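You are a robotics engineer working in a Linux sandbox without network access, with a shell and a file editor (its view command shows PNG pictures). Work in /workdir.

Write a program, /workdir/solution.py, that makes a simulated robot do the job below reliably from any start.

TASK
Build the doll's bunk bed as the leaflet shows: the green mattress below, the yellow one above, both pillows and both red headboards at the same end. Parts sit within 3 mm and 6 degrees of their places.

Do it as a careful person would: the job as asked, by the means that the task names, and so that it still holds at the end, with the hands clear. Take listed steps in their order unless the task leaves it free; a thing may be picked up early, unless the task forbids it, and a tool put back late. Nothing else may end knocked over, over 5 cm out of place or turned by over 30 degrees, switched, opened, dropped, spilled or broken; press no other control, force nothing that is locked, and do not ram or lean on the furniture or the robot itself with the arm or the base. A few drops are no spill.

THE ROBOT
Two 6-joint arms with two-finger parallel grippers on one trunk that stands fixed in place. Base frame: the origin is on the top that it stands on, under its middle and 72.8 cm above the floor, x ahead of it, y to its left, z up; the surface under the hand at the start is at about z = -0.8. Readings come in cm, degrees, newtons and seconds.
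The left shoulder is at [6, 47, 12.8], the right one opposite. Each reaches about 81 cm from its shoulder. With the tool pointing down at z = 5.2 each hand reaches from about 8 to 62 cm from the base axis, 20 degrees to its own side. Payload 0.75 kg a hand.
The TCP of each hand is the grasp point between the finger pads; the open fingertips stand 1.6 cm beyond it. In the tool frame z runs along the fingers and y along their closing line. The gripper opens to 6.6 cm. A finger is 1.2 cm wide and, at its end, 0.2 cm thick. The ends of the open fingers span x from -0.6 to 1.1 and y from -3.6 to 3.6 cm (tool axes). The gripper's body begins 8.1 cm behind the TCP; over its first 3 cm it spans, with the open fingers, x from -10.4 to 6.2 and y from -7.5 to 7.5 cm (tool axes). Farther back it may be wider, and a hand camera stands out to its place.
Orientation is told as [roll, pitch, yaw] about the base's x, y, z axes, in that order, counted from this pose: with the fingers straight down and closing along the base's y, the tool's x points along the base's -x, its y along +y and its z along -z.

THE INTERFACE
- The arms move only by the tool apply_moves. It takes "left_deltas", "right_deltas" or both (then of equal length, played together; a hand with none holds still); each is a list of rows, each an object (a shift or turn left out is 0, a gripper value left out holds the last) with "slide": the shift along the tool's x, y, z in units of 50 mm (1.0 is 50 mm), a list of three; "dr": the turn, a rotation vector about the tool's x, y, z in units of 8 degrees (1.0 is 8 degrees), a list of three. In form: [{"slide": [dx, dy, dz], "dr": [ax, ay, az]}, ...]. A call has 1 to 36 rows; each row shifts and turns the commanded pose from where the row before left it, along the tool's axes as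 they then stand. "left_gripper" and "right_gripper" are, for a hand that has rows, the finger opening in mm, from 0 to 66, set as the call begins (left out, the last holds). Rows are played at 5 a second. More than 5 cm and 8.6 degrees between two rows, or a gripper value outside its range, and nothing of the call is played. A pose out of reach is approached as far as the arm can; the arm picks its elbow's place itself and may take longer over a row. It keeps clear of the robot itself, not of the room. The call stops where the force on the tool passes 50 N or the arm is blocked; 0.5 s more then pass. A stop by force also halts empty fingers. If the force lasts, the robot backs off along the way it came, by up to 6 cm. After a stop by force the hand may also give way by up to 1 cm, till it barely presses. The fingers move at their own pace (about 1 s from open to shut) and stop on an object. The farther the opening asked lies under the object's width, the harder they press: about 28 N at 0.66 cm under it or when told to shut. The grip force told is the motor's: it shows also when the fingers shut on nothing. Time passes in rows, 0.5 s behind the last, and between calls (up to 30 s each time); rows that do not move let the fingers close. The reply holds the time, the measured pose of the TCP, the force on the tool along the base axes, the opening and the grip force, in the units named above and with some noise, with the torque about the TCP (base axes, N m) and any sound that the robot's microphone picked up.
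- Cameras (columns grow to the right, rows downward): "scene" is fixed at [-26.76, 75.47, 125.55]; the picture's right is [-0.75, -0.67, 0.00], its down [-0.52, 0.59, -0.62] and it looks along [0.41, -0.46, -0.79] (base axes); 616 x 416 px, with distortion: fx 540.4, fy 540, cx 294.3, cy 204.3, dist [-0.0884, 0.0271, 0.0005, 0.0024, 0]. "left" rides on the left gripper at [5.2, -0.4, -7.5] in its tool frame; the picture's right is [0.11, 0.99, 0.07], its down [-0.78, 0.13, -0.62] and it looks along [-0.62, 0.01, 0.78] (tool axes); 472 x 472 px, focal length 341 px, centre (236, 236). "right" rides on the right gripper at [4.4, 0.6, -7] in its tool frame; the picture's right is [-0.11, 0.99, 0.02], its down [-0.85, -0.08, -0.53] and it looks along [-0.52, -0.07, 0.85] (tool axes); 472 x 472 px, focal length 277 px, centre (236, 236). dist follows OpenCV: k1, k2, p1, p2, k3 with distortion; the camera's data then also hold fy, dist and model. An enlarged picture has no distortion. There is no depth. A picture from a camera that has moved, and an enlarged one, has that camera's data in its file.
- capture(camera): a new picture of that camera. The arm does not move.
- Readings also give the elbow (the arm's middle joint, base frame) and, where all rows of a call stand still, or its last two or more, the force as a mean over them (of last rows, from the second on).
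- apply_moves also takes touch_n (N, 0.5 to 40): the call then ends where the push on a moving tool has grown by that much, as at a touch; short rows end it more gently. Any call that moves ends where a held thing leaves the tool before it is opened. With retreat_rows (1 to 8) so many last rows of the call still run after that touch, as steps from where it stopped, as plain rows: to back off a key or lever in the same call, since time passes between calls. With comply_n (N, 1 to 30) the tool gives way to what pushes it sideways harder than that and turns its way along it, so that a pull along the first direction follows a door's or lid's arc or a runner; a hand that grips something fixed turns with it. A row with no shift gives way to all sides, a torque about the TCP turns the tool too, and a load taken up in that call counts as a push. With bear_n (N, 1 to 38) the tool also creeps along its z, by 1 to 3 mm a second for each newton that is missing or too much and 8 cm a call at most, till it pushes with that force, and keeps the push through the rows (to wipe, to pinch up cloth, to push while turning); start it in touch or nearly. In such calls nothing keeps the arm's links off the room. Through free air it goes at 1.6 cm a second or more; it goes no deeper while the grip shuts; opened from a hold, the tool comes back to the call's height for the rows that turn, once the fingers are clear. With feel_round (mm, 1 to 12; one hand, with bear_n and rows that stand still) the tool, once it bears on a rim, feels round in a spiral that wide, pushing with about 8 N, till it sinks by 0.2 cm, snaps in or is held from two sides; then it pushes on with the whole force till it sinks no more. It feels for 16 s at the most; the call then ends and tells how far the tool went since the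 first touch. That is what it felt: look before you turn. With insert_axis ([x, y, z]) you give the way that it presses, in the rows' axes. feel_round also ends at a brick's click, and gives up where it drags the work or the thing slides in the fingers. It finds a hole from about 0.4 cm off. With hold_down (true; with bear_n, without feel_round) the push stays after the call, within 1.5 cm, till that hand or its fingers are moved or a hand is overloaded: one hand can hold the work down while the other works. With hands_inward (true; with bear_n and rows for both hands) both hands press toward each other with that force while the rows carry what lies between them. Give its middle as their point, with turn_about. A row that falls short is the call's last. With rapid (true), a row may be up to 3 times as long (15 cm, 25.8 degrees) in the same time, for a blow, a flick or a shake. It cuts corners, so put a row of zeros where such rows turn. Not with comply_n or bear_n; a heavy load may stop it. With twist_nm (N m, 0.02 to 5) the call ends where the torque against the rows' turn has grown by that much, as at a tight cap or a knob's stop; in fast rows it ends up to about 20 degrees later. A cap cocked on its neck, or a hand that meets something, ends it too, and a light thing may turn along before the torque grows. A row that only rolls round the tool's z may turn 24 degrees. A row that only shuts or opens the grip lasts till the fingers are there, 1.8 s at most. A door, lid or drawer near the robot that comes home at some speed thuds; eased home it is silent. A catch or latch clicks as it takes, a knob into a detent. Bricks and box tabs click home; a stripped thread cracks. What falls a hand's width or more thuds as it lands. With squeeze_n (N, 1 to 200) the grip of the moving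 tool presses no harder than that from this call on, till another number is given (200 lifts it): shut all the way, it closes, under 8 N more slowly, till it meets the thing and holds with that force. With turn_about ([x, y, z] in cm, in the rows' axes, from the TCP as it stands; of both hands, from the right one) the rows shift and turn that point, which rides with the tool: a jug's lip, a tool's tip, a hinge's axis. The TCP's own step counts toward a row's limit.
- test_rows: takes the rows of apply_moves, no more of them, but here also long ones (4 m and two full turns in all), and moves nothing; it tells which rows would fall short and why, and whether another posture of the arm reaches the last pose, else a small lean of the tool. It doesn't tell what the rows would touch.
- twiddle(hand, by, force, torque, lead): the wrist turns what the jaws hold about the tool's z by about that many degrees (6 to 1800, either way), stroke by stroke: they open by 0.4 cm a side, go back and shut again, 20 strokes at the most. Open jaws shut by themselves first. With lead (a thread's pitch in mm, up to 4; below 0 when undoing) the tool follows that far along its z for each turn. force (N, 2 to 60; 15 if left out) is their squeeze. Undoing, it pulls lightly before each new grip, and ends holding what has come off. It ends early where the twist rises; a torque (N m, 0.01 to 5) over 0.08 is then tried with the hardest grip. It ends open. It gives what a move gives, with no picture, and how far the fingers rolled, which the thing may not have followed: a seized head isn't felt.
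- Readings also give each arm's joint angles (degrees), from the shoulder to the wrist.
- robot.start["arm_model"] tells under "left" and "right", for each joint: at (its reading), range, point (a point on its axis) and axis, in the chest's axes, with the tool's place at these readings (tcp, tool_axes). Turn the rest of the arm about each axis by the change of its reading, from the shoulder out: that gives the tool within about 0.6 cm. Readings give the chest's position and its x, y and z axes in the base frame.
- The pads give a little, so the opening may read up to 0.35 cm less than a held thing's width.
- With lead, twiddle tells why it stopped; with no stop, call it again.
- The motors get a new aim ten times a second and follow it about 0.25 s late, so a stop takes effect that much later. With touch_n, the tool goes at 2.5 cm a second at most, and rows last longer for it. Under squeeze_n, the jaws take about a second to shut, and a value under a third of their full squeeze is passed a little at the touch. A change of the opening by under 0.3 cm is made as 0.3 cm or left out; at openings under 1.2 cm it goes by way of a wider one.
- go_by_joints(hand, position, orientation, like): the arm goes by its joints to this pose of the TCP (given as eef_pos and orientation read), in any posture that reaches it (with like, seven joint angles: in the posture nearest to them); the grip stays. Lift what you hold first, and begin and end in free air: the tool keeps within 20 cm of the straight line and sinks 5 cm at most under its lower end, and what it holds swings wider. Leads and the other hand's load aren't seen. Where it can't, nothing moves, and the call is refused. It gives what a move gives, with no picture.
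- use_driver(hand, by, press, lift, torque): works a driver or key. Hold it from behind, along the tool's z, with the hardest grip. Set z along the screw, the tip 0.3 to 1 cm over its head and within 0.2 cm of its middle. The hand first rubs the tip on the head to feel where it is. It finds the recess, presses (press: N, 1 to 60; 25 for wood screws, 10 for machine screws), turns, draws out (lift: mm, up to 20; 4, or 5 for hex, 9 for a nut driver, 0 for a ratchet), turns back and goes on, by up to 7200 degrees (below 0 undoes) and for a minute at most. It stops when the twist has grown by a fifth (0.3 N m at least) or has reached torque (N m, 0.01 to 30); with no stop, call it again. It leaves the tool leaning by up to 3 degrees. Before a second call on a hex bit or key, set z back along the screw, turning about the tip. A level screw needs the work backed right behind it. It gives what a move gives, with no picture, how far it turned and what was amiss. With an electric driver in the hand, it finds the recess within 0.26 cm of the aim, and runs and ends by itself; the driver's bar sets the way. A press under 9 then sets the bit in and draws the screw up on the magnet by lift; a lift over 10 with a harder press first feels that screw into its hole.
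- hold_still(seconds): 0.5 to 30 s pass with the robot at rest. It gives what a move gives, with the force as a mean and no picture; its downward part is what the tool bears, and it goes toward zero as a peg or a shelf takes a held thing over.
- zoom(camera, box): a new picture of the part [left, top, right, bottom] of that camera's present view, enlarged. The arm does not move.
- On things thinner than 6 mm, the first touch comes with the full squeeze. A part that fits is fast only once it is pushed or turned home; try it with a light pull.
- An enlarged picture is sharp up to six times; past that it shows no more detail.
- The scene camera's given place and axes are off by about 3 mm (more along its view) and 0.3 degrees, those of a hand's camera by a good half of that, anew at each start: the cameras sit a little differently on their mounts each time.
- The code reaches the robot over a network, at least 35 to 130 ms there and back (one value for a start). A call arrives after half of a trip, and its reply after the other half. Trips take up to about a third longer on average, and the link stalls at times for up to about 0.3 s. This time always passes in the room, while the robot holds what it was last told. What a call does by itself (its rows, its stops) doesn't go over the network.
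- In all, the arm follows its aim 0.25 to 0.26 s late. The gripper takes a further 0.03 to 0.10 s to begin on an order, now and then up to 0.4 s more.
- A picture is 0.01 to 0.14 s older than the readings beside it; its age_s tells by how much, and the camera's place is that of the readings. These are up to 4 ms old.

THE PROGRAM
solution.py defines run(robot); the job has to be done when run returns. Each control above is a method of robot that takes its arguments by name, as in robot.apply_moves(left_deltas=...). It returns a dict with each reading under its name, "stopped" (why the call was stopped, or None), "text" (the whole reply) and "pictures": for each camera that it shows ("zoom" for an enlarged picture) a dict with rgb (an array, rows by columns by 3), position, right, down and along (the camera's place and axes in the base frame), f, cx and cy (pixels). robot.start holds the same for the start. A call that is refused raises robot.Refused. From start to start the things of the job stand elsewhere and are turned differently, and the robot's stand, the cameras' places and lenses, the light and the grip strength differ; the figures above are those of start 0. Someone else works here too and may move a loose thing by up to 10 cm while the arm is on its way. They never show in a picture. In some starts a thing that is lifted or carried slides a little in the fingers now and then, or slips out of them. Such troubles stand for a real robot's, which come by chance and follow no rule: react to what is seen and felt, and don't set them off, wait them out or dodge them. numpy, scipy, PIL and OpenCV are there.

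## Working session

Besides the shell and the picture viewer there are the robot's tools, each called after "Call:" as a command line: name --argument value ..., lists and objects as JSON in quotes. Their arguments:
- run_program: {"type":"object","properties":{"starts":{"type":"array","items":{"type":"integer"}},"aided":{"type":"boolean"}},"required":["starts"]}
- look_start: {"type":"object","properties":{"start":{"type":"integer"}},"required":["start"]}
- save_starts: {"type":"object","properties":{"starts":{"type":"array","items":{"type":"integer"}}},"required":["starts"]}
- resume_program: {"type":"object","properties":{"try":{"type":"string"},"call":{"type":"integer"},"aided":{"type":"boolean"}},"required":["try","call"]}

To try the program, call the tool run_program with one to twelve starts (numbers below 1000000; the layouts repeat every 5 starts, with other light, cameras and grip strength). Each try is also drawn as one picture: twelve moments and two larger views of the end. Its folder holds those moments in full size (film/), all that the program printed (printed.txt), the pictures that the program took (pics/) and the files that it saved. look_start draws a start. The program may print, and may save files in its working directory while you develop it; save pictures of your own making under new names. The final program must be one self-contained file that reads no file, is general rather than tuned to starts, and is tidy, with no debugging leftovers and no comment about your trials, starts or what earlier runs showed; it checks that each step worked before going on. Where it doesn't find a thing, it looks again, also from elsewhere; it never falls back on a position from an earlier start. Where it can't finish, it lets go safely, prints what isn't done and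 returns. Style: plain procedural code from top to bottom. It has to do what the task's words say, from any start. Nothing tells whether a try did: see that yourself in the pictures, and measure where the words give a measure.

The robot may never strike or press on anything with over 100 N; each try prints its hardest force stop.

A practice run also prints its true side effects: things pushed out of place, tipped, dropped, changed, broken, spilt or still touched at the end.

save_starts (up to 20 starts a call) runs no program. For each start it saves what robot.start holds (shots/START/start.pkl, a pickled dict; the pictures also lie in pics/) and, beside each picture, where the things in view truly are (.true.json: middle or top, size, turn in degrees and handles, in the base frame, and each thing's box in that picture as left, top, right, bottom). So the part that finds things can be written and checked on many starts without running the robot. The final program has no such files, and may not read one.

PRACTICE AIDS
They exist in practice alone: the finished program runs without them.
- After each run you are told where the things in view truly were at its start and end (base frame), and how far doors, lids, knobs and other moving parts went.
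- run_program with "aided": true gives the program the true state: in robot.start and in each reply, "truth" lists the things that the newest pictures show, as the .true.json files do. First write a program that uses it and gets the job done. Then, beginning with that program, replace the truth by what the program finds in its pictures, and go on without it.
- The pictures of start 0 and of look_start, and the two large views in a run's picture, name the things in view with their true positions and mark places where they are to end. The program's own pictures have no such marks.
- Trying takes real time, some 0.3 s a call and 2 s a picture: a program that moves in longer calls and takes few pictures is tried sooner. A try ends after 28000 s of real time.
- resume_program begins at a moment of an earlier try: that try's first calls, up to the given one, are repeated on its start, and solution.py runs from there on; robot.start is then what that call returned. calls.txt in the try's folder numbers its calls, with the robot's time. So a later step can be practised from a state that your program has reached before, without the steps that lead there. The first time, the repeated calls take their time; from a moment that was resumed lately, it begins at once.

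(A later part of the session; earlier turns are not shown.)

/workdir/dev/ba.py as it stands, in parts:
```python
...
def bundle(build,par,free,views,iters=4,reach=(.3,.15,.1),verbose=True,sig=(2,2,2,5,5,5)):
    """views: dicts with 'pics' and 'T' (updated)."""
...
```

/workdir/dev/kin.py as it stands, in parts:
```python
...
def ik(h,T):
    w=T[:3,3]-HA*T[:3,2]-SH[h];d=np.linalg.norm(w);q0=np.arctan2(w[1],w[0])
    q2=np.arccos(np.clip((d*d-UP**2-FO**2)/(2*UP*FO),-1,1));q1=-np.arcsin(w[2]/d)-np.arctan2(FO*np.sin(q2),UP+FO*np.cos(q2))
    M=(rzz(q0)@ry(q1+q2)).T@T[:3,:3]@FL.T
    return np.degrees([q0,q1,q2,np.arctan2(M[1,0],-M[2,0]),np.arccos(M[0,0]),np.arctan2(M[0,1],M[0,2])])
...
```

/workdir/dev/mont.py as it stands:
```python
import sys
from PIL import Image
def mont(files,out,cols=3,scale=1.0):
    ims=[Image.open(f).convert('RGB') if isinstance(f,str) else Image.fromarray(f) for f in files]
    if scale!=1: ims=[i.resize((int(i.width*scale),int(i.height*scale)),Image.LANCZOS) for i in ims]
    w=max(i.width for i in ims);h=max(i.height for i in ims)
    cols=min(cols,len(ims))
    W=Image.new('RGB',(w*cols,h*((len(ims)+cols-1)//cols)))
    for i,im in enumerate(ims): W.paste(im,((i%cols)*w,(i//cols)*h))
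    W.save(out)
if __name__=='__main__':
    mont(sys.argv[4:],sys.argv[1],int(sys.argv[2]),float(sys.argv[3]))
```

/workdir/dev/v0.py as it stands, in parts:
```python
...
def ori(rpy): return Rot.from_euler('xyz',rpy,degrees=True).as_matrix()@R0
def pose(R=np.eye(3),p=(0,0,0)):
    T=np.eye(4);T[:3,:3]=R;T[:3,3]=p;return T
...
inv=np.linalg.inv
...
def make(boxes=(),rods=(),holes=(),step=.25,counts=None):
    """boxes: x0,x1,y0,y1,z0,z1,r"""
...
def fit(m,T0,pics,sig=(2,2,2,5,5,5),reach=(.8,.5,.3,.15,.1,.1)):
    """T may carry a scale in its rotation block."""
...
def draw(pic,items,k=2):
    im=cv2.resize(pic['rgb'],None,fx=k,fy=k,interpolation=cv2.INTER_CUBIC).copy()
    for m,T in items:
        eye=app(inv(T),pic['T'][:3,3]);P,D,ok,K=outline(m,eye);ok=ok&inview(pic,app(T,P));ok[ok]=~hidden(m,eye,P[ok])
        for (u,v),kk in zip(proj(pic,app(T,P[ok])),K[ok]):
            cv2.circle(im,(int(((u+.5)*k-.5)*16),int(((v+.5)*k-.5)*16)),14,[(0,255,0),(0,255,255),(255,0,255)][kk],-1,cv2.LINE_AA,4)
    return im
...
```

View /workdir/pics/m.png

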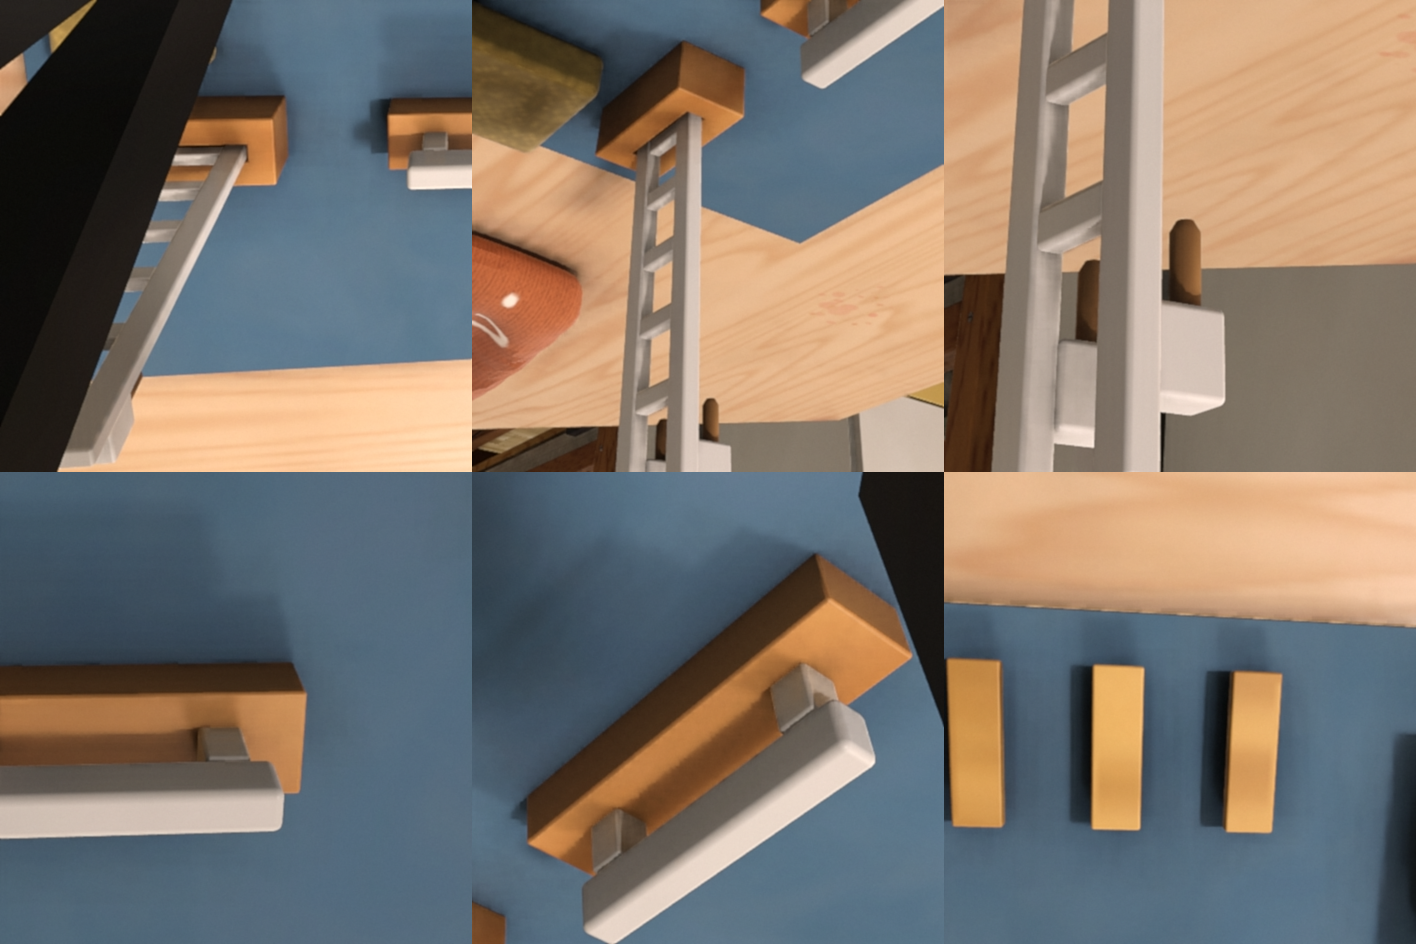

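View /workdir/pics/m2.png

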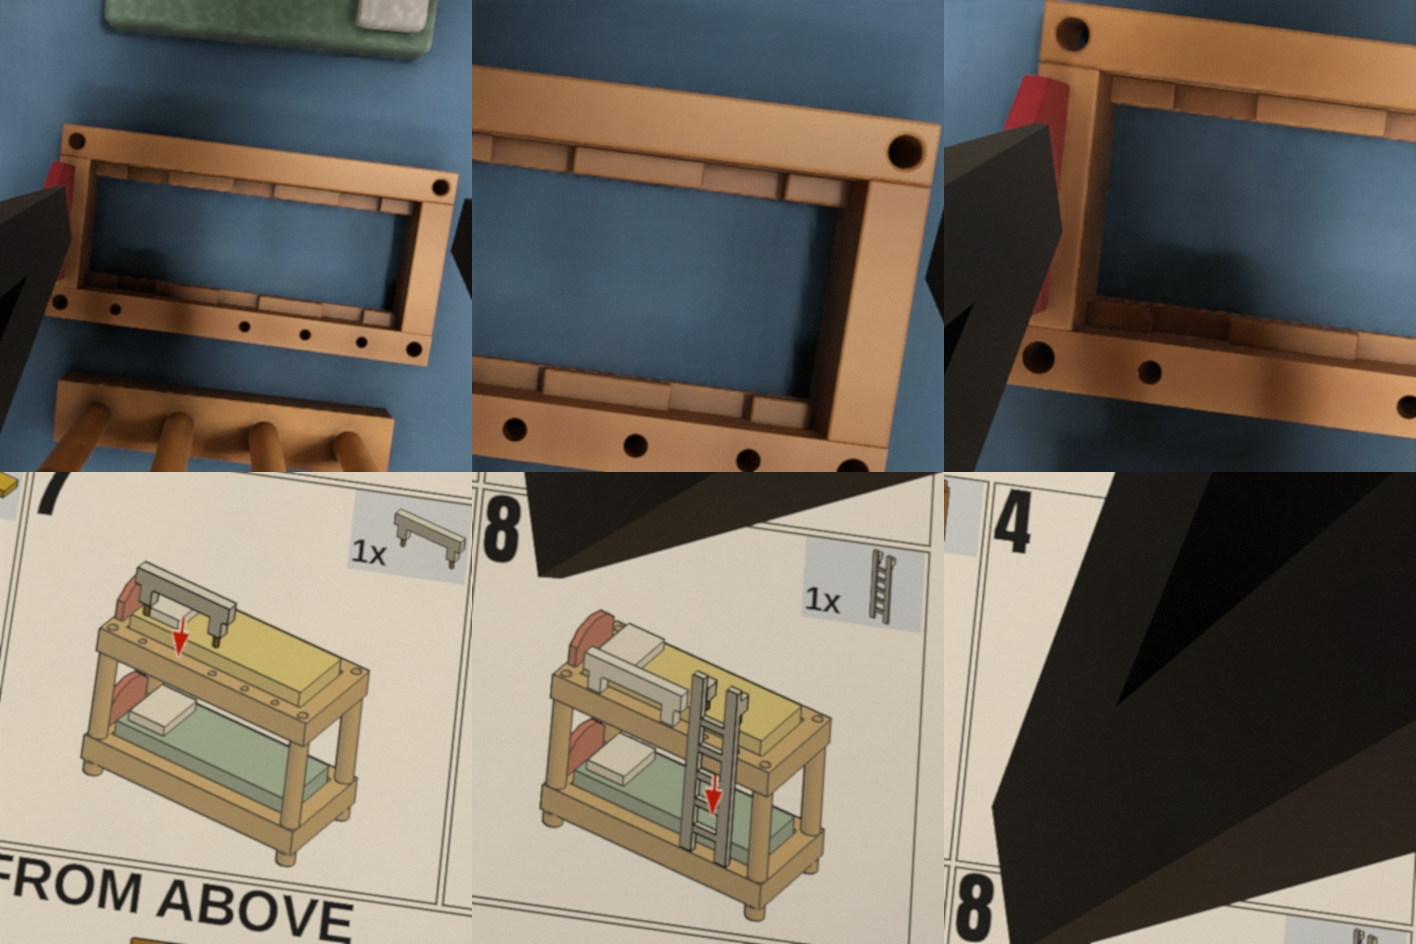

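View /workdir/pics/m3.png

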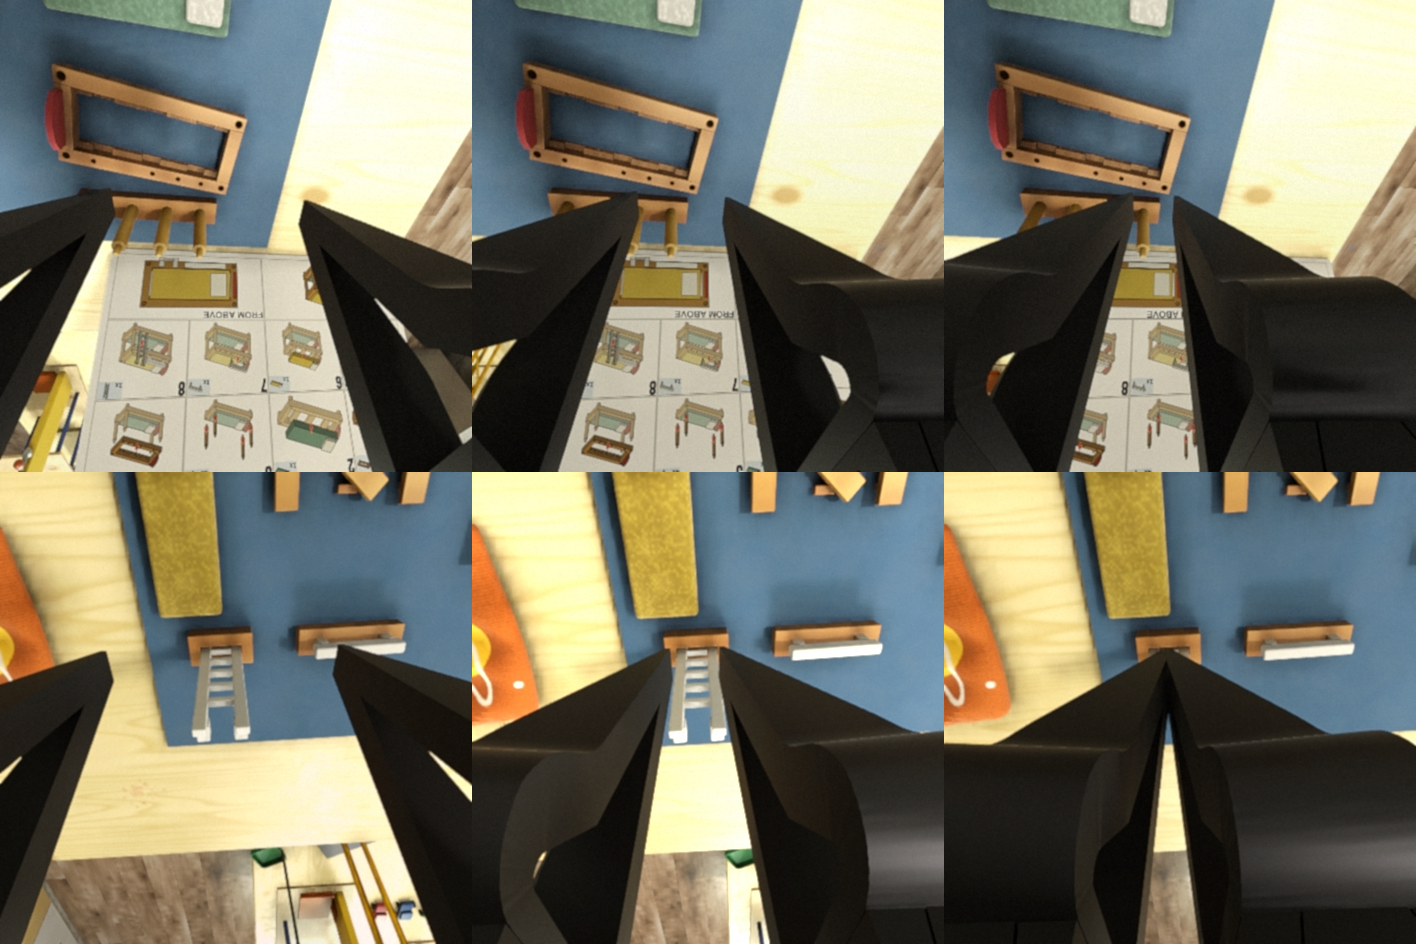

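```bash
cd /workdir; python3 - <<'E'
import pickle,numpy as np,sys
sys.path.insert(0,'dev')
from kin import *
st=pickle.load(open('shots/0/start.pkl','rb'))
for h in('left','right'):
    m=st['arm_model'][h]
    print(h,[(j['at'],j['range']) for j in m['joints']] if 'joints' in m else m)
    print(ik(h,pose(ori(st[h+'_orientation']),st[h+'_eef_pos'])).round(1))
for i in range(0,20,3):
    st=pickle.load(open(f'shots/{i}/start.pkl','rb'));print(st['chest position'],[j['point'] for j in st['arm_model']['left']['joints']][0])
E
cat dev/ba.py; cat dev/geo4.py; cat dev/plot.py
```

```text
left {'at': [50.51, 10.79, 0.0, 68.09, 0.13, 101.82, 50.5], 'range': [[-175.0, 175.0], [-104.0, 70.0], [0.0, 0.0], [2.0, 178.0], [-175.0, 175.0], [-105.0, 126.0], [-175.0, 175.0]], 'point': [[6.0, 47.0, -4.8], [6.0, 47.0, 0.0], [6.0, 47.0, 0.0], [13.29, 38.15, 28.36], [25.77, 23.01, 32.22], [32.01, 15.43, 34.15], [31.91, 15.52, 23.67]], 'axis': [[0.0, 0.0, -1.0], [0.7718, 0.6359, 0.0], [0.0, 0.0, 0.0], [0.7718, 0.6359, 0.0], [-0.624, 0.7573, -0.193], [0.772, 0.6356, -0.0022], [0.0094, -0.0079, 0.9999]], 'slides': [False, False, False, False, False, False, False], 'tcp': [31.83, 15.59, 14.17], 'tool_axes': [[-1.0, -0.0001, 0.0086], [-0.0001, 1.0, 0.0079], [-0.0086, 0.0079, -0.9999]]}
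[-5.050e+01 -6.800e+01  5.680e+01 -1.000e-01  1.018e+02 -5.050e+01]
right {'at': [52.39, 19.89, 0.0, 63.38, 0.05, 97.64, 52.37], 'range': [[-175.0, 175.0], [-104.0, 70.0], [0.0, 0.0], [2.0, 178.0], [-175.0, 175.0], [-105.0, 126.0], [-175.0, 175.0]], 'point': [[6.0, -47.0, -4.8], [6.0, -47.0, 0.0], [6.0, -47.0, 0.0], [15.65, -34.48, 26.19], [27.77, -18.75, 28.53], [33.83, -10.88, 29.7], [33.72, -11.01, 19.23]], 'axis': [[0.0, 0.0, 1.0], [-0.7922, 0.6103, 0.0], [0.0, 0.0, 0.0], [-0.7922, 0.6103, 0.0], [0.6061, 0.7867, 0.1172], [-0.7922, 0.6102, 0.0008], [-0.0104, -0.0121, -0.9999]], 'slides': [False, False, False, False, False, False, False], 'tcp': [33.63, -11.12, 9.73], 'tool_axes': [[-1.0, 0.0004, 0.0096], [0.0003, 0.9999, -0.0121], [-0.0096, -0.0121, -0.9999]]}
[ 52.4 -58.9  52.3  -0.   97.5  52.4]
import sys;sys.path.insert(0,'/workdir/dev')
from v0 import *
def bundle(build,par,free,views,iters=4,reach=(.3,.15,.1),verbose=True,sig=(2,2,2,5,5,5)):
    """views: dicts with 'pics' and 'T' (updated)."""
    par=dict(par)
    for it in range(iters):
        m=build(par);ms=[build({**par,k:par[k]+.002},m['counts']) for k in free];Hs=np.eye(len(free))*1/.3**2;gs=np.zeros(len(free));fr=[];rm=[]
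        for v in views:
            rc=reach if it else (.5,)+reach
            v['T'],q=fit(m,v['T'],v['pics'],reach=rc,sig=v.get('sig',sig));T=v['T'];fr.append(q['frac']);rm.append(q['rms']);v['frac']=q['frac']
            if it<iters-2: _,q=fit(m,T,v['pics'],sig=(1e-4,)*6,reach=(.5,))
            Js=[];rs=[]
            for pic,ids,uv,n,w in q['det']:
                eye=app(inv(T),pic['T'][:3,3]);P=outline(m,eye)[0][ids];f=lambda T,P:(proj(pic,app(T,P))*n).sum(1);f0=f(T,P)
                J=[(f(pose(T[:3,:3],T[:3,3]+e*1e-3),P)-f0)/1e-3 for e in np.eye(3)]+[(f(pose(Rot.from_rotvec(e*1e-4).as_matrix()@T[:3,:3],T[:3,3]),P)-f0)/1e-4 for e in np.eye(3)]
                J+=[(f(T,outline(m2,eye)[0][ids])-f0)/.002 for m2 in ms]
                Js.append(np.array(J).T*np.sqrt(w)[:,None]);rs.append(((uv*n).sum(1)-f0)*np.sqrt(w))
            if not Js: continue
            s6=v.get('sig',sig)
            J=np.vstack(Js);r=np.concatenate(rs);H=J.T@J;g=J.T@r;A=inv(H[:6,:6]+np.diag(1/np.r_[s6[:3],np.radians(s6[3:])]**2))
            Hs+=H[6:,6:]-H[6:,:6]@A@H[:6,6:];gs+=g[6:]-H[6:,:6]@A@g[:6]
        x=np.linalg.solve(Hs,gs)
        for k,dx in zip(free,x): par[k]+=dx
        if verbose and it==iters-1: print(it,round(np.median(fr),3),round(np.median(rm),3),' '.join(f'{k}={par[k]:.3f}' for k in free))
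    return par
from geo3 import *
V=pickle.load(open('views.pkl','rb'));ims=[];P={}
def tone(pic):
    b=cv2.GaussianBlur(pic['rgb'].astype(np.float32),(0,0),0.9);y=b.mean(2);pic['tone']=np.dstack([y,(b[...,0]-b[...,2])*.8,(b[...,1]-y)*1.6])
for n,(f,p,z) in B.items():
    W=[v for v in V if v['name']==n]
    for v in W: tone(v['pics'][0]);v['sig']=(.5,.5,.1,.5,.5,1) if n!='bunk ladder' else (.5,.5,.1,3,3,2)
    print(n);P[n]=bundle(f,p,list(p),W,7);m=f(P[n]);print('   ',np.sort([v['frac'] for v in W]).round(2)[::3])
    if n in('upper bunk frame','bed post','green mattress','guard rail','bunk ladder'):
        for v in ([W[0],W[4]] if n=='bunk ladder' else W[1:2] if n=='bed post' else W[:1]): ims.append(draw(v['pics'][0],[(m,v['T'])],1.25))
    for v in W: del v['pics'][0]['tone']
mont(ims,'../pics/m.png',3);pickle.dump((V,P),open('views2.pkl','wb'))
import numpy as np,cv2
def plot(series,w=700,h=220,title=''):
    im=np.full((h,w,3),255,np.uint8);a=np.concatenate([np.ravel(s) for s in series]);lo,hi=a.min(),a.max()+1e-9
    for s,c in zip(series,[(0,0,0),(255,0,0),(0,0,255),(0,160,0),(200,0,200)]):
        p=np.c_[np.linspace(40,w-5,len(s)),h-8-(np.array(s)-lo)/(hi-lo)*(h-16)].astype(np.int32);cv2.polylines(im,[p],False,c,1,cv2.LINE_AA)
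        for q in p: cv2.circle(im,tuple(q),2,c,-1)
    cv2.putText(im,f'{hi:.2f} {title}',(0,12),0,.4,(0,0,0));cv2.putText(im,f'{lo:.2f}',(0,h-4),0,.4,(0,0,0));return im
def scatter(sets,w=460,h=300,title=''):
    im=np.full((h,w,3),255,np.uint8);a=np.vstack(sets);lo,hi=a.min(0),a.max(0)+1e-9
    for s,c in zip(sets,[(0,0,0),(255,0,0),(0,0,255),(0,160,0),(200,0,200),(0,200,200)]):
        for x,y in (np.array(s)-lo)/(hi-lo): cv2.circle(im,(int(30+x*(w-40)),int(h-15-y*(h-30))),2,c,-1)
    y0=int(h-15-(0-lo[1])/(hi[1]-lo[1])*(h-30));cv2.line(im,(30,y0),(w,y0),(180,180,180))
    cv2.putText(im,f'{hi[1]:.2f} {title}',(0,12),0,.4,(0,0,0));cv2.putText(im,f'{lo[1]:.2f}   x {lo[0]:.2f}..{hi[0]:.2f}',(0,h-4),0,.4,(0,0,0));return imTraceback (most recent call last):
  File "<stdin>", line 10, in <module>
KeyError: 'joints'
```

```bash
mkdir -p /workdir/src; cd /workdir/src; cat > a_base.py <<'E'
"""Builds the doll's bunk bed in the leaflet's order. Lengths are in cm, angles in degrees."""
from itertools import product

import cv2
import numpy as np
from numpy.linalg import inv, norm
from scipy.optimize import least_squares
from scipy.spatial.transform import Rotation

# ---------------------------------------------------------------- poses


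def pose(rotation, position):
    T = np.eye(4)
    T[:3, :3], T[:3, 3] = rotation, position
    return T


def shift(x, y, z):
    return pose(np.eye(3), (x, y, z))


def turn(x, y, z):
    return pose(cv2.Rodrigues(np.radians([x, y, z]))[0], (0, 0, 0))


def from_six(six):
    return shift(*six[:3]) @ turn(*six[3:])


def to_six(T):
    return np.r_[T[:3, 3], Rotation.from_matrix(T[:3, :3]).as_rotvec(degrees=True)]


def carry(T, points):
    return np.asarray(points, float) @ T[:3, :3].T + T[:3, 3]


def unit(v):
    return v / np.maximum(norm(v, axis=-1, keepdims=True), 1e-12)


def heading(v):
    return np.degrees(np.arctan2(v[1], v[0]))


def raised(T, height):
    return shift(0, 0, height) @ T


# ---------------------------------------------------------------- arm model

SHOULDER = {'left': np.array([6, 47, 12.8]), 'right': np.array([6, -47, 12.8])}
UPPER_ARM, FOREARM, HAND_LENGTH = 30.594, 30.0, 19.98
JOINT_LOW = np.array([-150, -150, 18, -120, 15, -170])
JOINT_HIGH = np.array([150, -12, 150, 120, 119, 170])
# A joint's aim must lead it by SAG * load, plus FRICTION + LOAD_FRICTION * |load| along its way.
SAG = np.array([0, -0.81, -0.353, -1.548, -1.627, 0])
FRICTION = np.array([0.164, 0.395, 0.275, 0.116, 0.213, 0.184])
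LOAD_FRICTION = np.array([0, 0.388, 0.131, 0.88, 0, 0])
# Spread of an arm's errors: joint zeros, flex of shoulder and elbow, its foot, its camera's mount.
ERROR_SPREAD = np.array([3, 2, 2, 4, 4, 4, 0.6, 0.6, 0.3, 0.3, 0.3, 0.4, 0.4, 0.01,
                         0.2, 0.2, 0.25, 0.2, 0.2, 0.2])


def arm_links(side, q):
    """Frames of the upper arm, the forearm, the wrist and the tool."""
    upper = shift(*SHOULDER[side]) @ turn(0, 0, q[0]) @ turn(0, q[1], 0)
    fore = upper @ shift(UPPER_ARM, 0, 0) @ turn(0, q[2], 0)
    wrist = fore @ shift(FOREARM, 0, 0) @ turn(q[3], 0, 0) @ turn(0, q[4], 0)
    return upper, fore, wrist, wrist @ shift(HAND_LENGTH, 0, 0) @ turn(q[5], 0, 0) @ turn(0, 90, 0)


def forward(side, q):
    return arm_links(side, q)[3]


def inverse(side, T):
    wrist = T[:3, 3] - HAND_LENGTH * T[:3, 2] - SHOULDER[side]
    span = norm(wrist)
    bend = np.arccos(np.clip((span ** 2 - UPPER_ARM ** 2 - FOREARM ** 2) / (2 * UPPER_ARM * FOREARM), -1, 1))
    lift = -np.arcsin(wrist[2] / span) - np.arctan2(FOREARM * np.sin(bend), UPPER_ARM + FOREARM * np.cos(bend))
    M = (turn(0, 0, heading(wrist)) @ turn(0, np.degrees(lift + bend), 0)).T @ T @ turn(0, -90, 0)
    return np.degrees([np.arctan2(wrist[1], wrist[0]), lift, bend, np.arctan2(M[1, 0], -M[2, 0]),
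                       np.arccos(np.clip(M[0, 0], -1, 1)), np.arctan2(M[0, 1], M[0, 2])])


def joint_loads(side, q):
    """Gravity's moment about each joint, in kg m."""
    upper, fore, wrist, tool = arm_links(side, q)
    masses = [(1.214, fore[:3, 3]), (2.175, wrist[:3, 3]), (1.0, tool[:3, 3])]
    loads = np.zeros(6)
    for i, at, axis, first in ((1, upper, upper[:3, 1], 0), (2, fore, fore[:3, 1], 1),
                               (3, wrist, fore[:3, 0], 2), (4, wrist, wrist[:3, 1], 2)):
        lever = sum(mass * (place - at[:3, 3]) for mass, place in masses[first:])
        loads[i] = 0.01 * (axis[1] * lever[0] - axis[0] * lever[1])
    return loads


def arm_foot(side, errors):
    return shift(*SHOULDER[side]) @ from_six(errors[8:14]) @ shift(*-SHOULDER[side])


def joint_errors(errors, loads):
    return errors[:6] + np.r_[0, errors[6:8] * (loads[1:3] - (1.5, 0.9)), 0, 0, 0]


def true_tool(side, errors, q):
    """Where the tool really is when the motors read q."""
    return arm_foot(side, errors) @ forward(side, q + joint_errors(errors, joint_loads(side, q)))


def tool_pose(arm):
    return true_tool(arm['side'], arm['errors'], arm['q'])


def camera_mount(arm):
    return arm['mount'] @ from_six(arm['errors'][14:])


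def joints_for(arm, tool):
    q = inverse(arm['side'], inv(arm_foot(arm['side'], arm['errors'])) @ tool)
    return q - joint_errors(arm['errors'], joint_loads(arm['side'], q - arm['errors'][:6]))


def joint_room(arm, tool):
    """Degrees left to the nearest joint limit; below zero the pose is out of reach."""
    q = inverse(arm['side'], inv(arm_foot(arm['side'], arm['errors'])) @ tool) - arm['errors'][:6]
    return min((q - JOINT_LOW).min(), (JOINT_HIGH - q).min())


# ---------------------------------------------------------------- moving


def read_pose(reply, side):
    rotation = Rotation.from_euler('xyz', reply[side + '_orientation'], degrees=True).as_matrix()
    return pose(rotation @ np.diag([-1, 1, -1]), reply[side + '_eef_pos'])


def take_readings(job, reply):
    for side, arm in job['arms'].items():
        arm['q'] = inverse(side, read_pose(reply, side))
        arm['opening'] = reply[side + '_opening']


def resting_aim(arm):
    return forward(arm['side'], arm['q'] + SAG * joint_loads(arm['side'], arm['q']))


def play(job, arm, aims, rest=2, **options):
    """Sends the arm's aim through these poses; False if it was stopped or fell short."""
    rows = []
    for aim in aims:
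        step = to_six(inv(arm['aim']) @ aim)
        for left in range(int(max(norm(step[:3]) / 4.7, norm(step[3:]) / 8.2)) + 1, 0, -1):
            step = to_six(inv(arm['aim']) @ aim) / left
            slide, spin = np.round(step[:3] / 5, 3), np.round(step[3:] / 8, 3)
            rows.append({'slide': slide.tolist(), 'dr': spin.tolist()})
            arm['aim'] = arm['aim'] @ from_six(np.r_[slide * 5, spin * 8])
    rows += [{'slide': [0, 0, 0]}] * rest
    for first in range(0, len(rows), 36):
        reply = job['robot'].apply_moves(**{arm['side'] + '_deltas': rows[first:first + 36]}, **options)
        take_readings(job, reply)
        if reply['stopped'] or 'out of reach' in reply['text']:
            arm['aim'] = resting_aim(arm)
            return False
    return True


def between(side, start, goal, share):
    """A pose on the way between two postures: the TCP goes straight, the wrist turns evenly."""
    line = (1 - share) * forward(side, start)[:3, 3] + share * forward(side, goal)[:3, 3]
    return pose(forward(side, start + share * (goal - start))[:3, :3], line)


def move(job, arm, tool, pace=2.5, free=True):
    """Takes the tool to a pose, at most `pace` cm a row. What it misses by in free air is learnt."""
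    side, start, goal = arm['side'], arm['q'], joints_for(arm, tool)
    way = norm(forward(side, goal)[:3, 3] - forward(side, start)[:3, 3])
    count = int(1.5 * max(way / pace, np.abs(goal - start).max() / 7.5)) + 2
    aims, last = [], start
    for t in np.arange(1, count + 1) / count:
        q = inverse(side, between(side, start, goal, t * t * (3 - 2 * t)))
        q = np.clip(q, JOINT_LOW - 3, JOINT_HIGH + 3)
        loads, sense = joint_loads(side, q), np.clip((q - last) * count ** 2 / 0.05, -1, 1)
        led = q + SAG * loads + sense * (FRICTION + LOAD_FRICTION * np.abs(loads))
        aims.append(forward(side, led))
        last = q
    done = play(job, arm, aims)
    if done and free:
        arm['aim'] = forward(side, led + 0.7 * (arm['q'] - last))
    return done


def set_grip(job, arm, opening, squeeze=200):
    gripper = {arm['side'] + '_gripper': float(np.clip(10 * opening, 0, 66))}
    play(job, arm, [], rest=6, squeeze_n=squeeze, **gripper)


E
cat > b_shapes.py <<'E'
# ---------------------------------------------------------------- the parts
# A part's x points to the head end, its y to the bed's front (the rail with the small holes).
# Boxes are (x0, x1, y0, y1, z0, z1, rounding), rods (x, y, radius, z0, z1), holes (x, y, z, radius).

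CORNERS = [(x, y) for x in (-8.2, 8.2) for y in (-3.7, 3.7)]
POST_HEIGHT = 7.4
RING = np.array([(np.cos(a), np.sin(a), 0) for a in np.arange(16) * np.pi / 8])
RING_WAY = np.cross((0, 0, 1), RING)


def box_distances(boxes, points):
    """Distance of each point from each box, negative inside."""
    out = np.maximum(boxes[:, 0:6:2] - points[:, None], points[:, None] - boxes[:, 1:6:2])
    return norm(np.maximum(out, 0), axis=2) + np.minimum(out.max(2), 0)


def spaced(low, high, step):
    count = max(int((high - low) / step), 1)
    return low + (np.arange(count) + 0.5) * (high - low) / count


def make_shape(size, boxes=(), rods=(), holes=(), blanks=(), step=0.25):
    """Samples edges and coloured spots. Blanks only hide things: they stand for curved pieces."""
    solid = np.array([box for _, box in boxes] + list(blanks), float).reshape(-1, 7) * size
    edges, spots = [], []
    for i, (colour, _) in enumerate(boxes):
        rounding = solid[i, 6]
        low, high = solid[i, 0:6:2] + rounding, solid[i, 1:6:2] - rounding
        rest = np.delete(solid, i, 0)
        for k, sign_a, sign_b in product(range(3), (-1, 1), (-1, 1)):
            way, a, b = np.roll(np.eye(3), -k, 0) * [[1], [sign_a], [sign_b]]
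            for along in spaced(low[k] + 0.05, high[k] - 0.05, step):
                core = np.where(way > 0, along, np.where(a + b > 0, high, low))
                if (box_distances(rest, core[None] + (a + b) * rounding) > 0.03).all():
                    edges.append(np.r_[core, way, a, b, rounding])
        for k, end in product(range(3), (0, 1)):
            grid = [[solid[i, 2 * k + end]] if j == k else spaced(low[j], high[j], 3 * step) for j in range(3)]
            spots += [(colour, spot) for spot in product(*grid)]
    for colour, rod in rods:
        x, y, radius, z0, z1 = np.array(rod) * size
        spots += [(colour, spot) for z in spaced(z0, z1, 0.7) for spot in (x, y, z) + RING[::2] * radius]
    points = np.array([spot for _, spot in spots])
    return {'boxes': solid, 'rods': np.array([rod for _, rod in rods]).reshape(-1, 5) * size,
            'holes': np.array(holes).reshape(-1, 4) * size, 'edges': np.array(edges).reshape(-1, 13),
            'spots': points, 'colours': np.array([colour for colour, _ in spots]),
            'middle': (points.min(0) + points.max(0)) / 2, 'radius': norm(np.ptp(points, axis=0)) / 2}


def make_shapes(size):
    def painted(colour, pieces):
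        return [(colour, piece) for piece in pieces]

    frame = painted('wood', [(-8.9, 8.9, 3, 4.4, -2, 0, 0.03), (-8.9, 8.9, -4.4, -3, -2, 0, 0.03),
                             (7.5, 8.9, -3, 3, -2, 0, 0.03), (-8.9, -7.5, -3, 3, -2, 0, 0.03)])
    frame += painted('red', [(7.8, 8.6, -2.7, 2.7, 0, 1.4, 0.03)])
    arch = [(7.8, 8.6, -2.7, 2.7, 1.4, 2.8, 0)]
    sockets = [(x, y, 0, 0.37) for x, y in CORNERS]
    base = painted('wood', [(x - 0.9, x + 0.9, -3, 3, -1.6, -0.8, 0.03) for x in (-5, 0, 5)])
    ledges = painted('wood', [(-7.5, 7.5, y, y + 0.6, -2, -1.6, 0.03) for y in (-3, 2.4)])
    ledges += painted('wood', [(x0, x1, y, y + 0.6, -1.6, -1.1, 0.03) for y in (-3, 2.4)
                               for x0, x1 in ((-7.5, -6), (-4, -1), (1, 4), (6, 7.5))])
    shapes = {
        'lower frame': make_shape(size, frame + base, holes=sockets, blanks=arch),
        'upper frame': make_shape(size, frame + ledges, blanks=arch,
                                  holes=sockets + [(x, 3.7, 0, 0.26) for x in (5.6, -0.4, -3.2, -5.8)]),
        'post': make_shape(size, rods=painted('wood', [(0, 0, 0.7, -3.7, 3.7), (0, 0, 0.3, 3.7, 4.7),
                                                       (0, 0, 0.3, -4.7, -3.7)])),
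        'slat': make_shape(size, painted('wood', [(-0.9, 0.9, -2.95, 2.95, -0.4, 0.4, 0.06)]), step=0.15),
        'guard rail': make_shape(size, painted('white', [(-4, 4, -0.5, 0.5, 1.5, 2.8, 0.15),
                                                         (2.5, 3.5, -0.5, 0.5, 0, 1.6, 0.05),
                                                         (-3.5, -2.5, -0.5, 0.5, 0, 1.6, 0.05)]),
                                 painted('wood', [(x, 0, 0.2, -1.1, 0) for x in (-3, 3)]), step=0.15),
        'ladder': make_shape(size, painted('white', [(x - 0.4, x + 0.4, -0.3, 0.3, -12.15, 2.2, 0.04) for x in (-1.3, 1.3)]
                                           + [(x - 0.4, x + 0.4, -1.6, -0.2, 0, 1.35, 0.04) for x in (-1.3, 1.3)]
                                           + [(-1.3, 1.3, -0.25, 0.25, z - 0.3, z + 0.3, 0.04)
                                              for z in -10.15 + 2.2 * np.arange(5)]),
                             painted('wood', [(x, -1.1, 0.2, -0.9, 0) for x in (-1.3, 1.3)]), step=0.2)}
    for colour in ('green', 'yellow'):
        shapes[colour + ' mattress'] = make_shape(size, [(colour, (-7.3, 7.3, -2.85, 2.85, 0, 1.95, 0.3)),
                                                         ('white', (3.7, 6.7, -2.2, 2.2, 1.6, 2.7, 0.25))])
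    return shapes


E
cd ../dev; python3 - <<'E'
import pickle,numpy as np
V,P=pickle.load(open('views2.pkl','rb'))
for k,v in P.items(): print(k,{a:round(float(b),3) for a,b in v.items()})
from mont import mont
W=[v for v in V if v['name']=='bunk ladder'];print(len(W))
mont([v['pics'][0]['rgb'] for v in W[:30]],'../pics/m.png',6,.5)
E
```

```text
lower bunk frame {'r': 0.027, 'h': 1.929, 'sb': -1.515, 'st': -0.783, 'by': 2.614, 'bh': 1.383, 'hr': 0.382}
upper bunk frame {'r': -0.004, 'h': 1.909, 'ly': 2.357, 'lb': -1.928, 'lt': -1.639, 'kt': -1.122, 'pw': 0.993, 'hr': 0.371, 's1': 5.607, 's2': -0.396, 's3': -3.198, 's4': -5.801, 'sy': 3.701, 'sr': 0.263}
bed post {'R': 0.706, 'H': 7.339, 'r': 0.353}
bed slat {'L': 2.953, 'H': 0.795, 'r': 0.067}
green mattress {'W': 2.852, 'H': 1.889, 'r': 0.21, 'x0': 3.719, 'x1': 6.679, 'pw': 2.185, 'ph': 2.648, 'r2': 0.057}
guard rail {'W': 0.504, 'z0': 1.485, 'r': 0.085, 'lx': 3.017, 'lw': 0.489, 'ld': 0.534, 'zb': -0.038, 'r2': 0.039}
bunk ladder {'x': 1.419, 'w': 0.447, 'd': 0.341, 'r': 0.132, 'hw': 0.461, 'hy': -1.6, 'h0': 12.146, 'h1': 13.504, 'rd': 0.292, 'z0': 1.954, 'dz': 2.18, 'rh': 0.266, 'py': -1.124, 'pr': 0.215}
yellow mattress {'W': 2.85, 'H': 1.922, 'r': 0.408, 'x0': 3.724, 'x1': 6.701, 'pw': 2.2, 'ph': 2.745, 'r2': 0.446}
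30
```

View /workdir/pics/m.png

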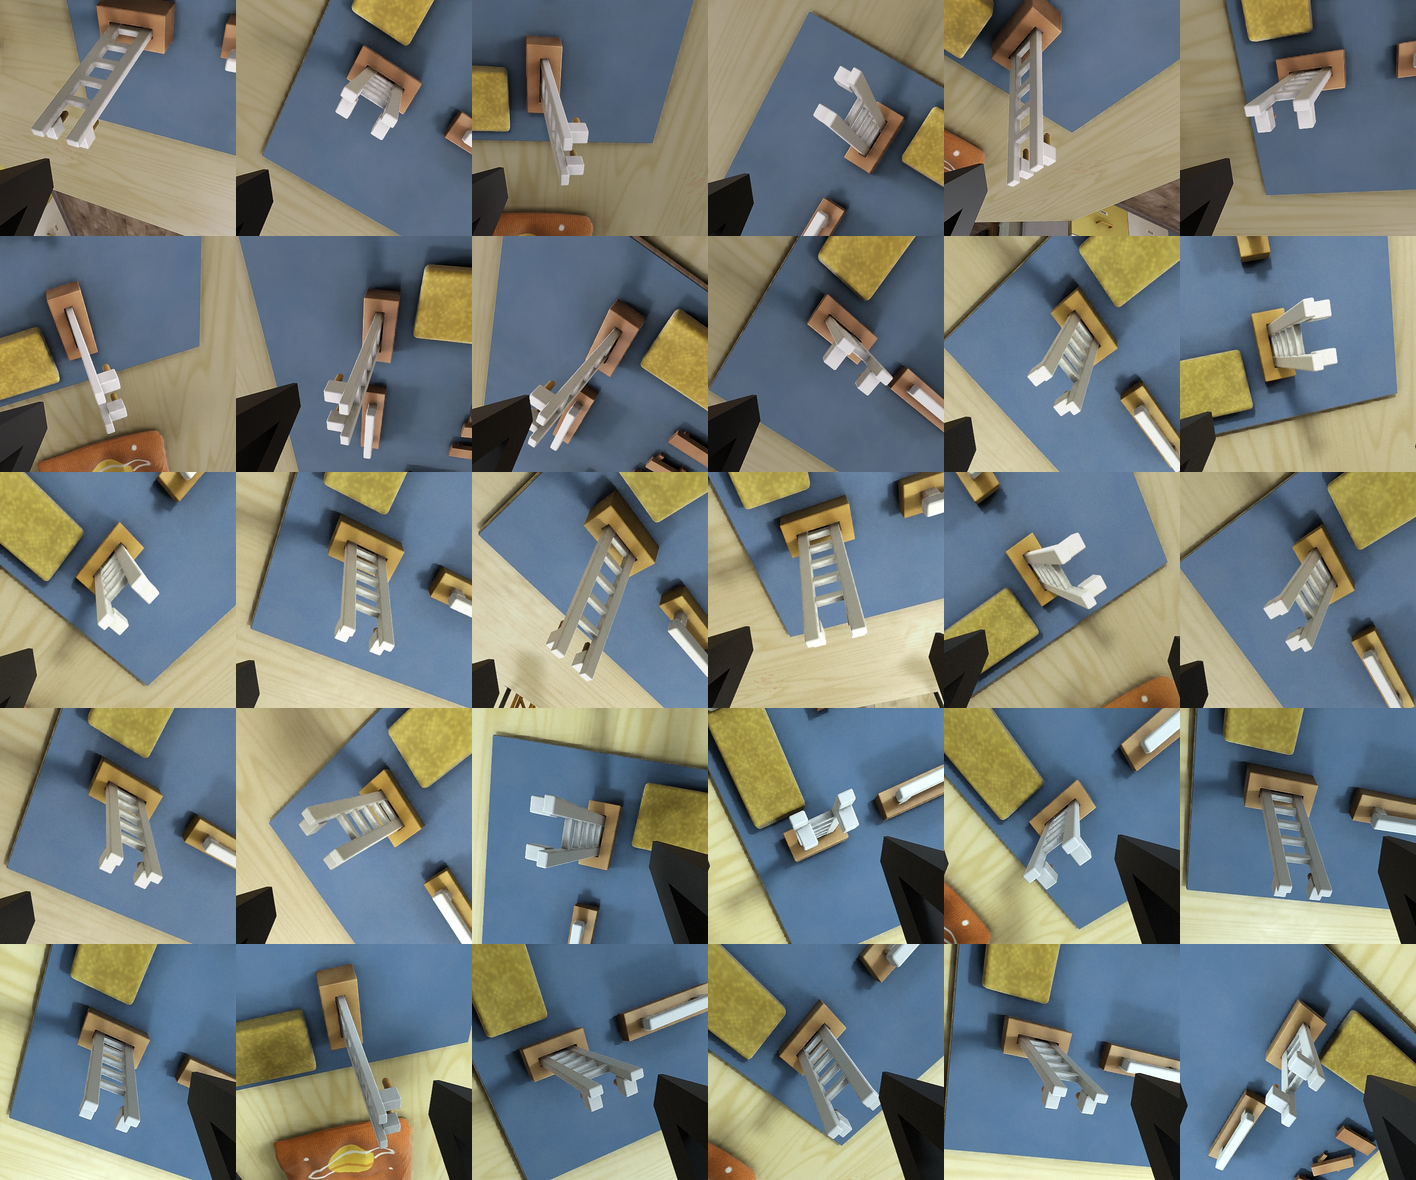

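```bash
cd /workdir/dev; cat > geo5.py <<'E'
from geo3 import *
V,P=pickle.load(open('views2.pkl','rb'));ims=[]
def tone(pic):
    b=cv2.GaussianBlur(pic['rgb'].astype(np.float32),(0,0),0.9);y=b.mean(2);pic['tone']=np.dstack([y,(b[...,0]-b[...,2])*.8,(b[...,1]-y)*1.6])
def ladder(p,counts=None):
    b=[]
    for s in(-1,1):
        x=s*p['x'];h=s*p['hx'];b+=[(x-p['w'],x+p['w'],-p['d'],p['d'],0,14.35,p['r']),(h-p['hw'],h+p['hw'],p['hy'],p['hb'],p['h0'],p['h1'],p['r2'])]
    b+=[(-p['x'],p['x'],-p['rd'],p['rd'],p['z0']+i*p['dz']-p['rh'],p['z0']+i*p['dz']+p['rh'],p['r']) for i in range(5)]
    return make(b,rods=[(s*p['px'],p['py'],p['pr'],p['h0']-.9,p['h0']) for s in(-1,1)],counts=counts,step=.15)
p=dict(x=1.5,hx=1.3,w=.35,d=.35,r=.08,r2=.06,hw=.5,hy=-1.6,hb=-.3,h0=12.15,h1=13.5,rd=.25,z0=2,dz=2.2,rh=.25,py=-1.1,pr=.21,px=1.3)
W=[v for v in V if v['name']=='bunk ladder']
m=ladder(p)
for v in W:
    tone(v['pics'][0]);v['sig']=(.5,.5,.1,3,3,2)
    c=[fit(m,pose(p=d)@v['T'],v['pics'],sig=v['sig'],reach=(.3,.2,.1,.1)) for d in np.r_[np.zeros((1,3)),np.eye(3)*.3,-np.eye(3)*.3]];v['T']=max(c,key=lambda a:a[1]['frac'])[0]
p=bundle(ladder,p,list(p),W,5);p=bundle(ladder,p,list(p),W,2);p=bundle(ladder,p,list(p),W,2);m=ladder(p);print('   ',np.array([v['frac'] for v in W]).round(2))
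for v in W[::3]: print(v['T'][:3,3].round(2),v['thing']['foot_top_z'],v['thing']['size'],np.degrees(v['T'][:2,2]).round(1),v['s'])
for i in(0,4,12,19,21,25): ims.append(draw(W[i]['pics'][0],[(m,W[i]['T'])],1))
mont(ims,'../pics/m.png',3)
E
python3 geo5.py
```

```text
4 0.869 0.482 x=1.444 hx=1.328 w=0.446 d=0.324 r=0.100 r2=0.090 hw=0.459 hy=-1.570 hb=-0.294 h0=12.120 h1=13.346 rd=0.271 z0=1.765 dz=2.229 rh=0.278 py=-1.103 pr=0.251 px=1.344
1 0.866 0.48 x=1.442 hx=1.328 w=0.452 d=0.331 r=0.123 r2=0.091 hw=0.459 hy=-1.571 hb=-0.297 h0=12.102 h1=13.333 rd=0.276 z0=1.708 dz=2.239 rh=0.286 py=-1.106 pr=0.253 px=1.336
1 0.865 0.476 x=1.441 hx=1.327 w=0.454 d=0.333 r=0.130 r2=0.091 hw=0.459 hy=-1.573 hb=-0.298 h0=12.097 h1=13.326 rd=0.278 z0=1.717 dz=2.235 rh=0.290 py=-1.109 pr=0.254 px=1.326
    [0.81 0.93 0.74 0.87 0.83 0.85 0.93 0.88 0.84 0.59 0.8  0.89 0.93 0.86 0.81 0.91 0.94 0.8  0.79 0.91 0.86 0.94 0.95 0.9  0.91 0.85 0.87 0.91 0.86 0.86]
[ 35.66 -28.36   0.41] [0.3, 14.2] [3.6, 1.8, 13.8] [ 2.  -0.8] 0.961
[ 35.51 -28.21   0.23] [0.3, 14.2] [3.6, 1.8, 13.8] [ 2.  -0.8] 0.961
[ 35.33 -29.1    0.07] [0.3, 14.2] [3.6, 1.8, 13.8] [2.2 1.4] 0.961
[ 35.12 -27.66  -0.28] [0.3, 14.2] [3.6, 1.8, 13.8] [ 1.  -3.2] 0.961
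[ 38.54 -27.04   0.3 ] [0.3, 13.8] [3.5, 1.7, 13.5] [ 3.  -0.1] 0.939
[ 38.62 -26.95   0.43] [0.3, 13.8] [3.5, 1.7, 13.5] [ 3.2 -0.1] 0.939
[ 38.54 -26.95   0.32] [0.3, 13.8] [3.5, 1.7, 13.5] [3.1 0.3] 0.939
[ 34.85 -30.67   0.62] [0.6, 14.8] [3.6, 1.8, 14.1] [ 2.8 -0.3] 0.981
[ 35.   -30.68   0.71] [0.6, 14.8] [3.6, 1.8, 14.1] [3.  0.1] 0.981
[ 34.94 -30.81   0.79] [0.6, 14.8] [3.6, 1.8, 14.1] [2.9 0.1] 0.981
```

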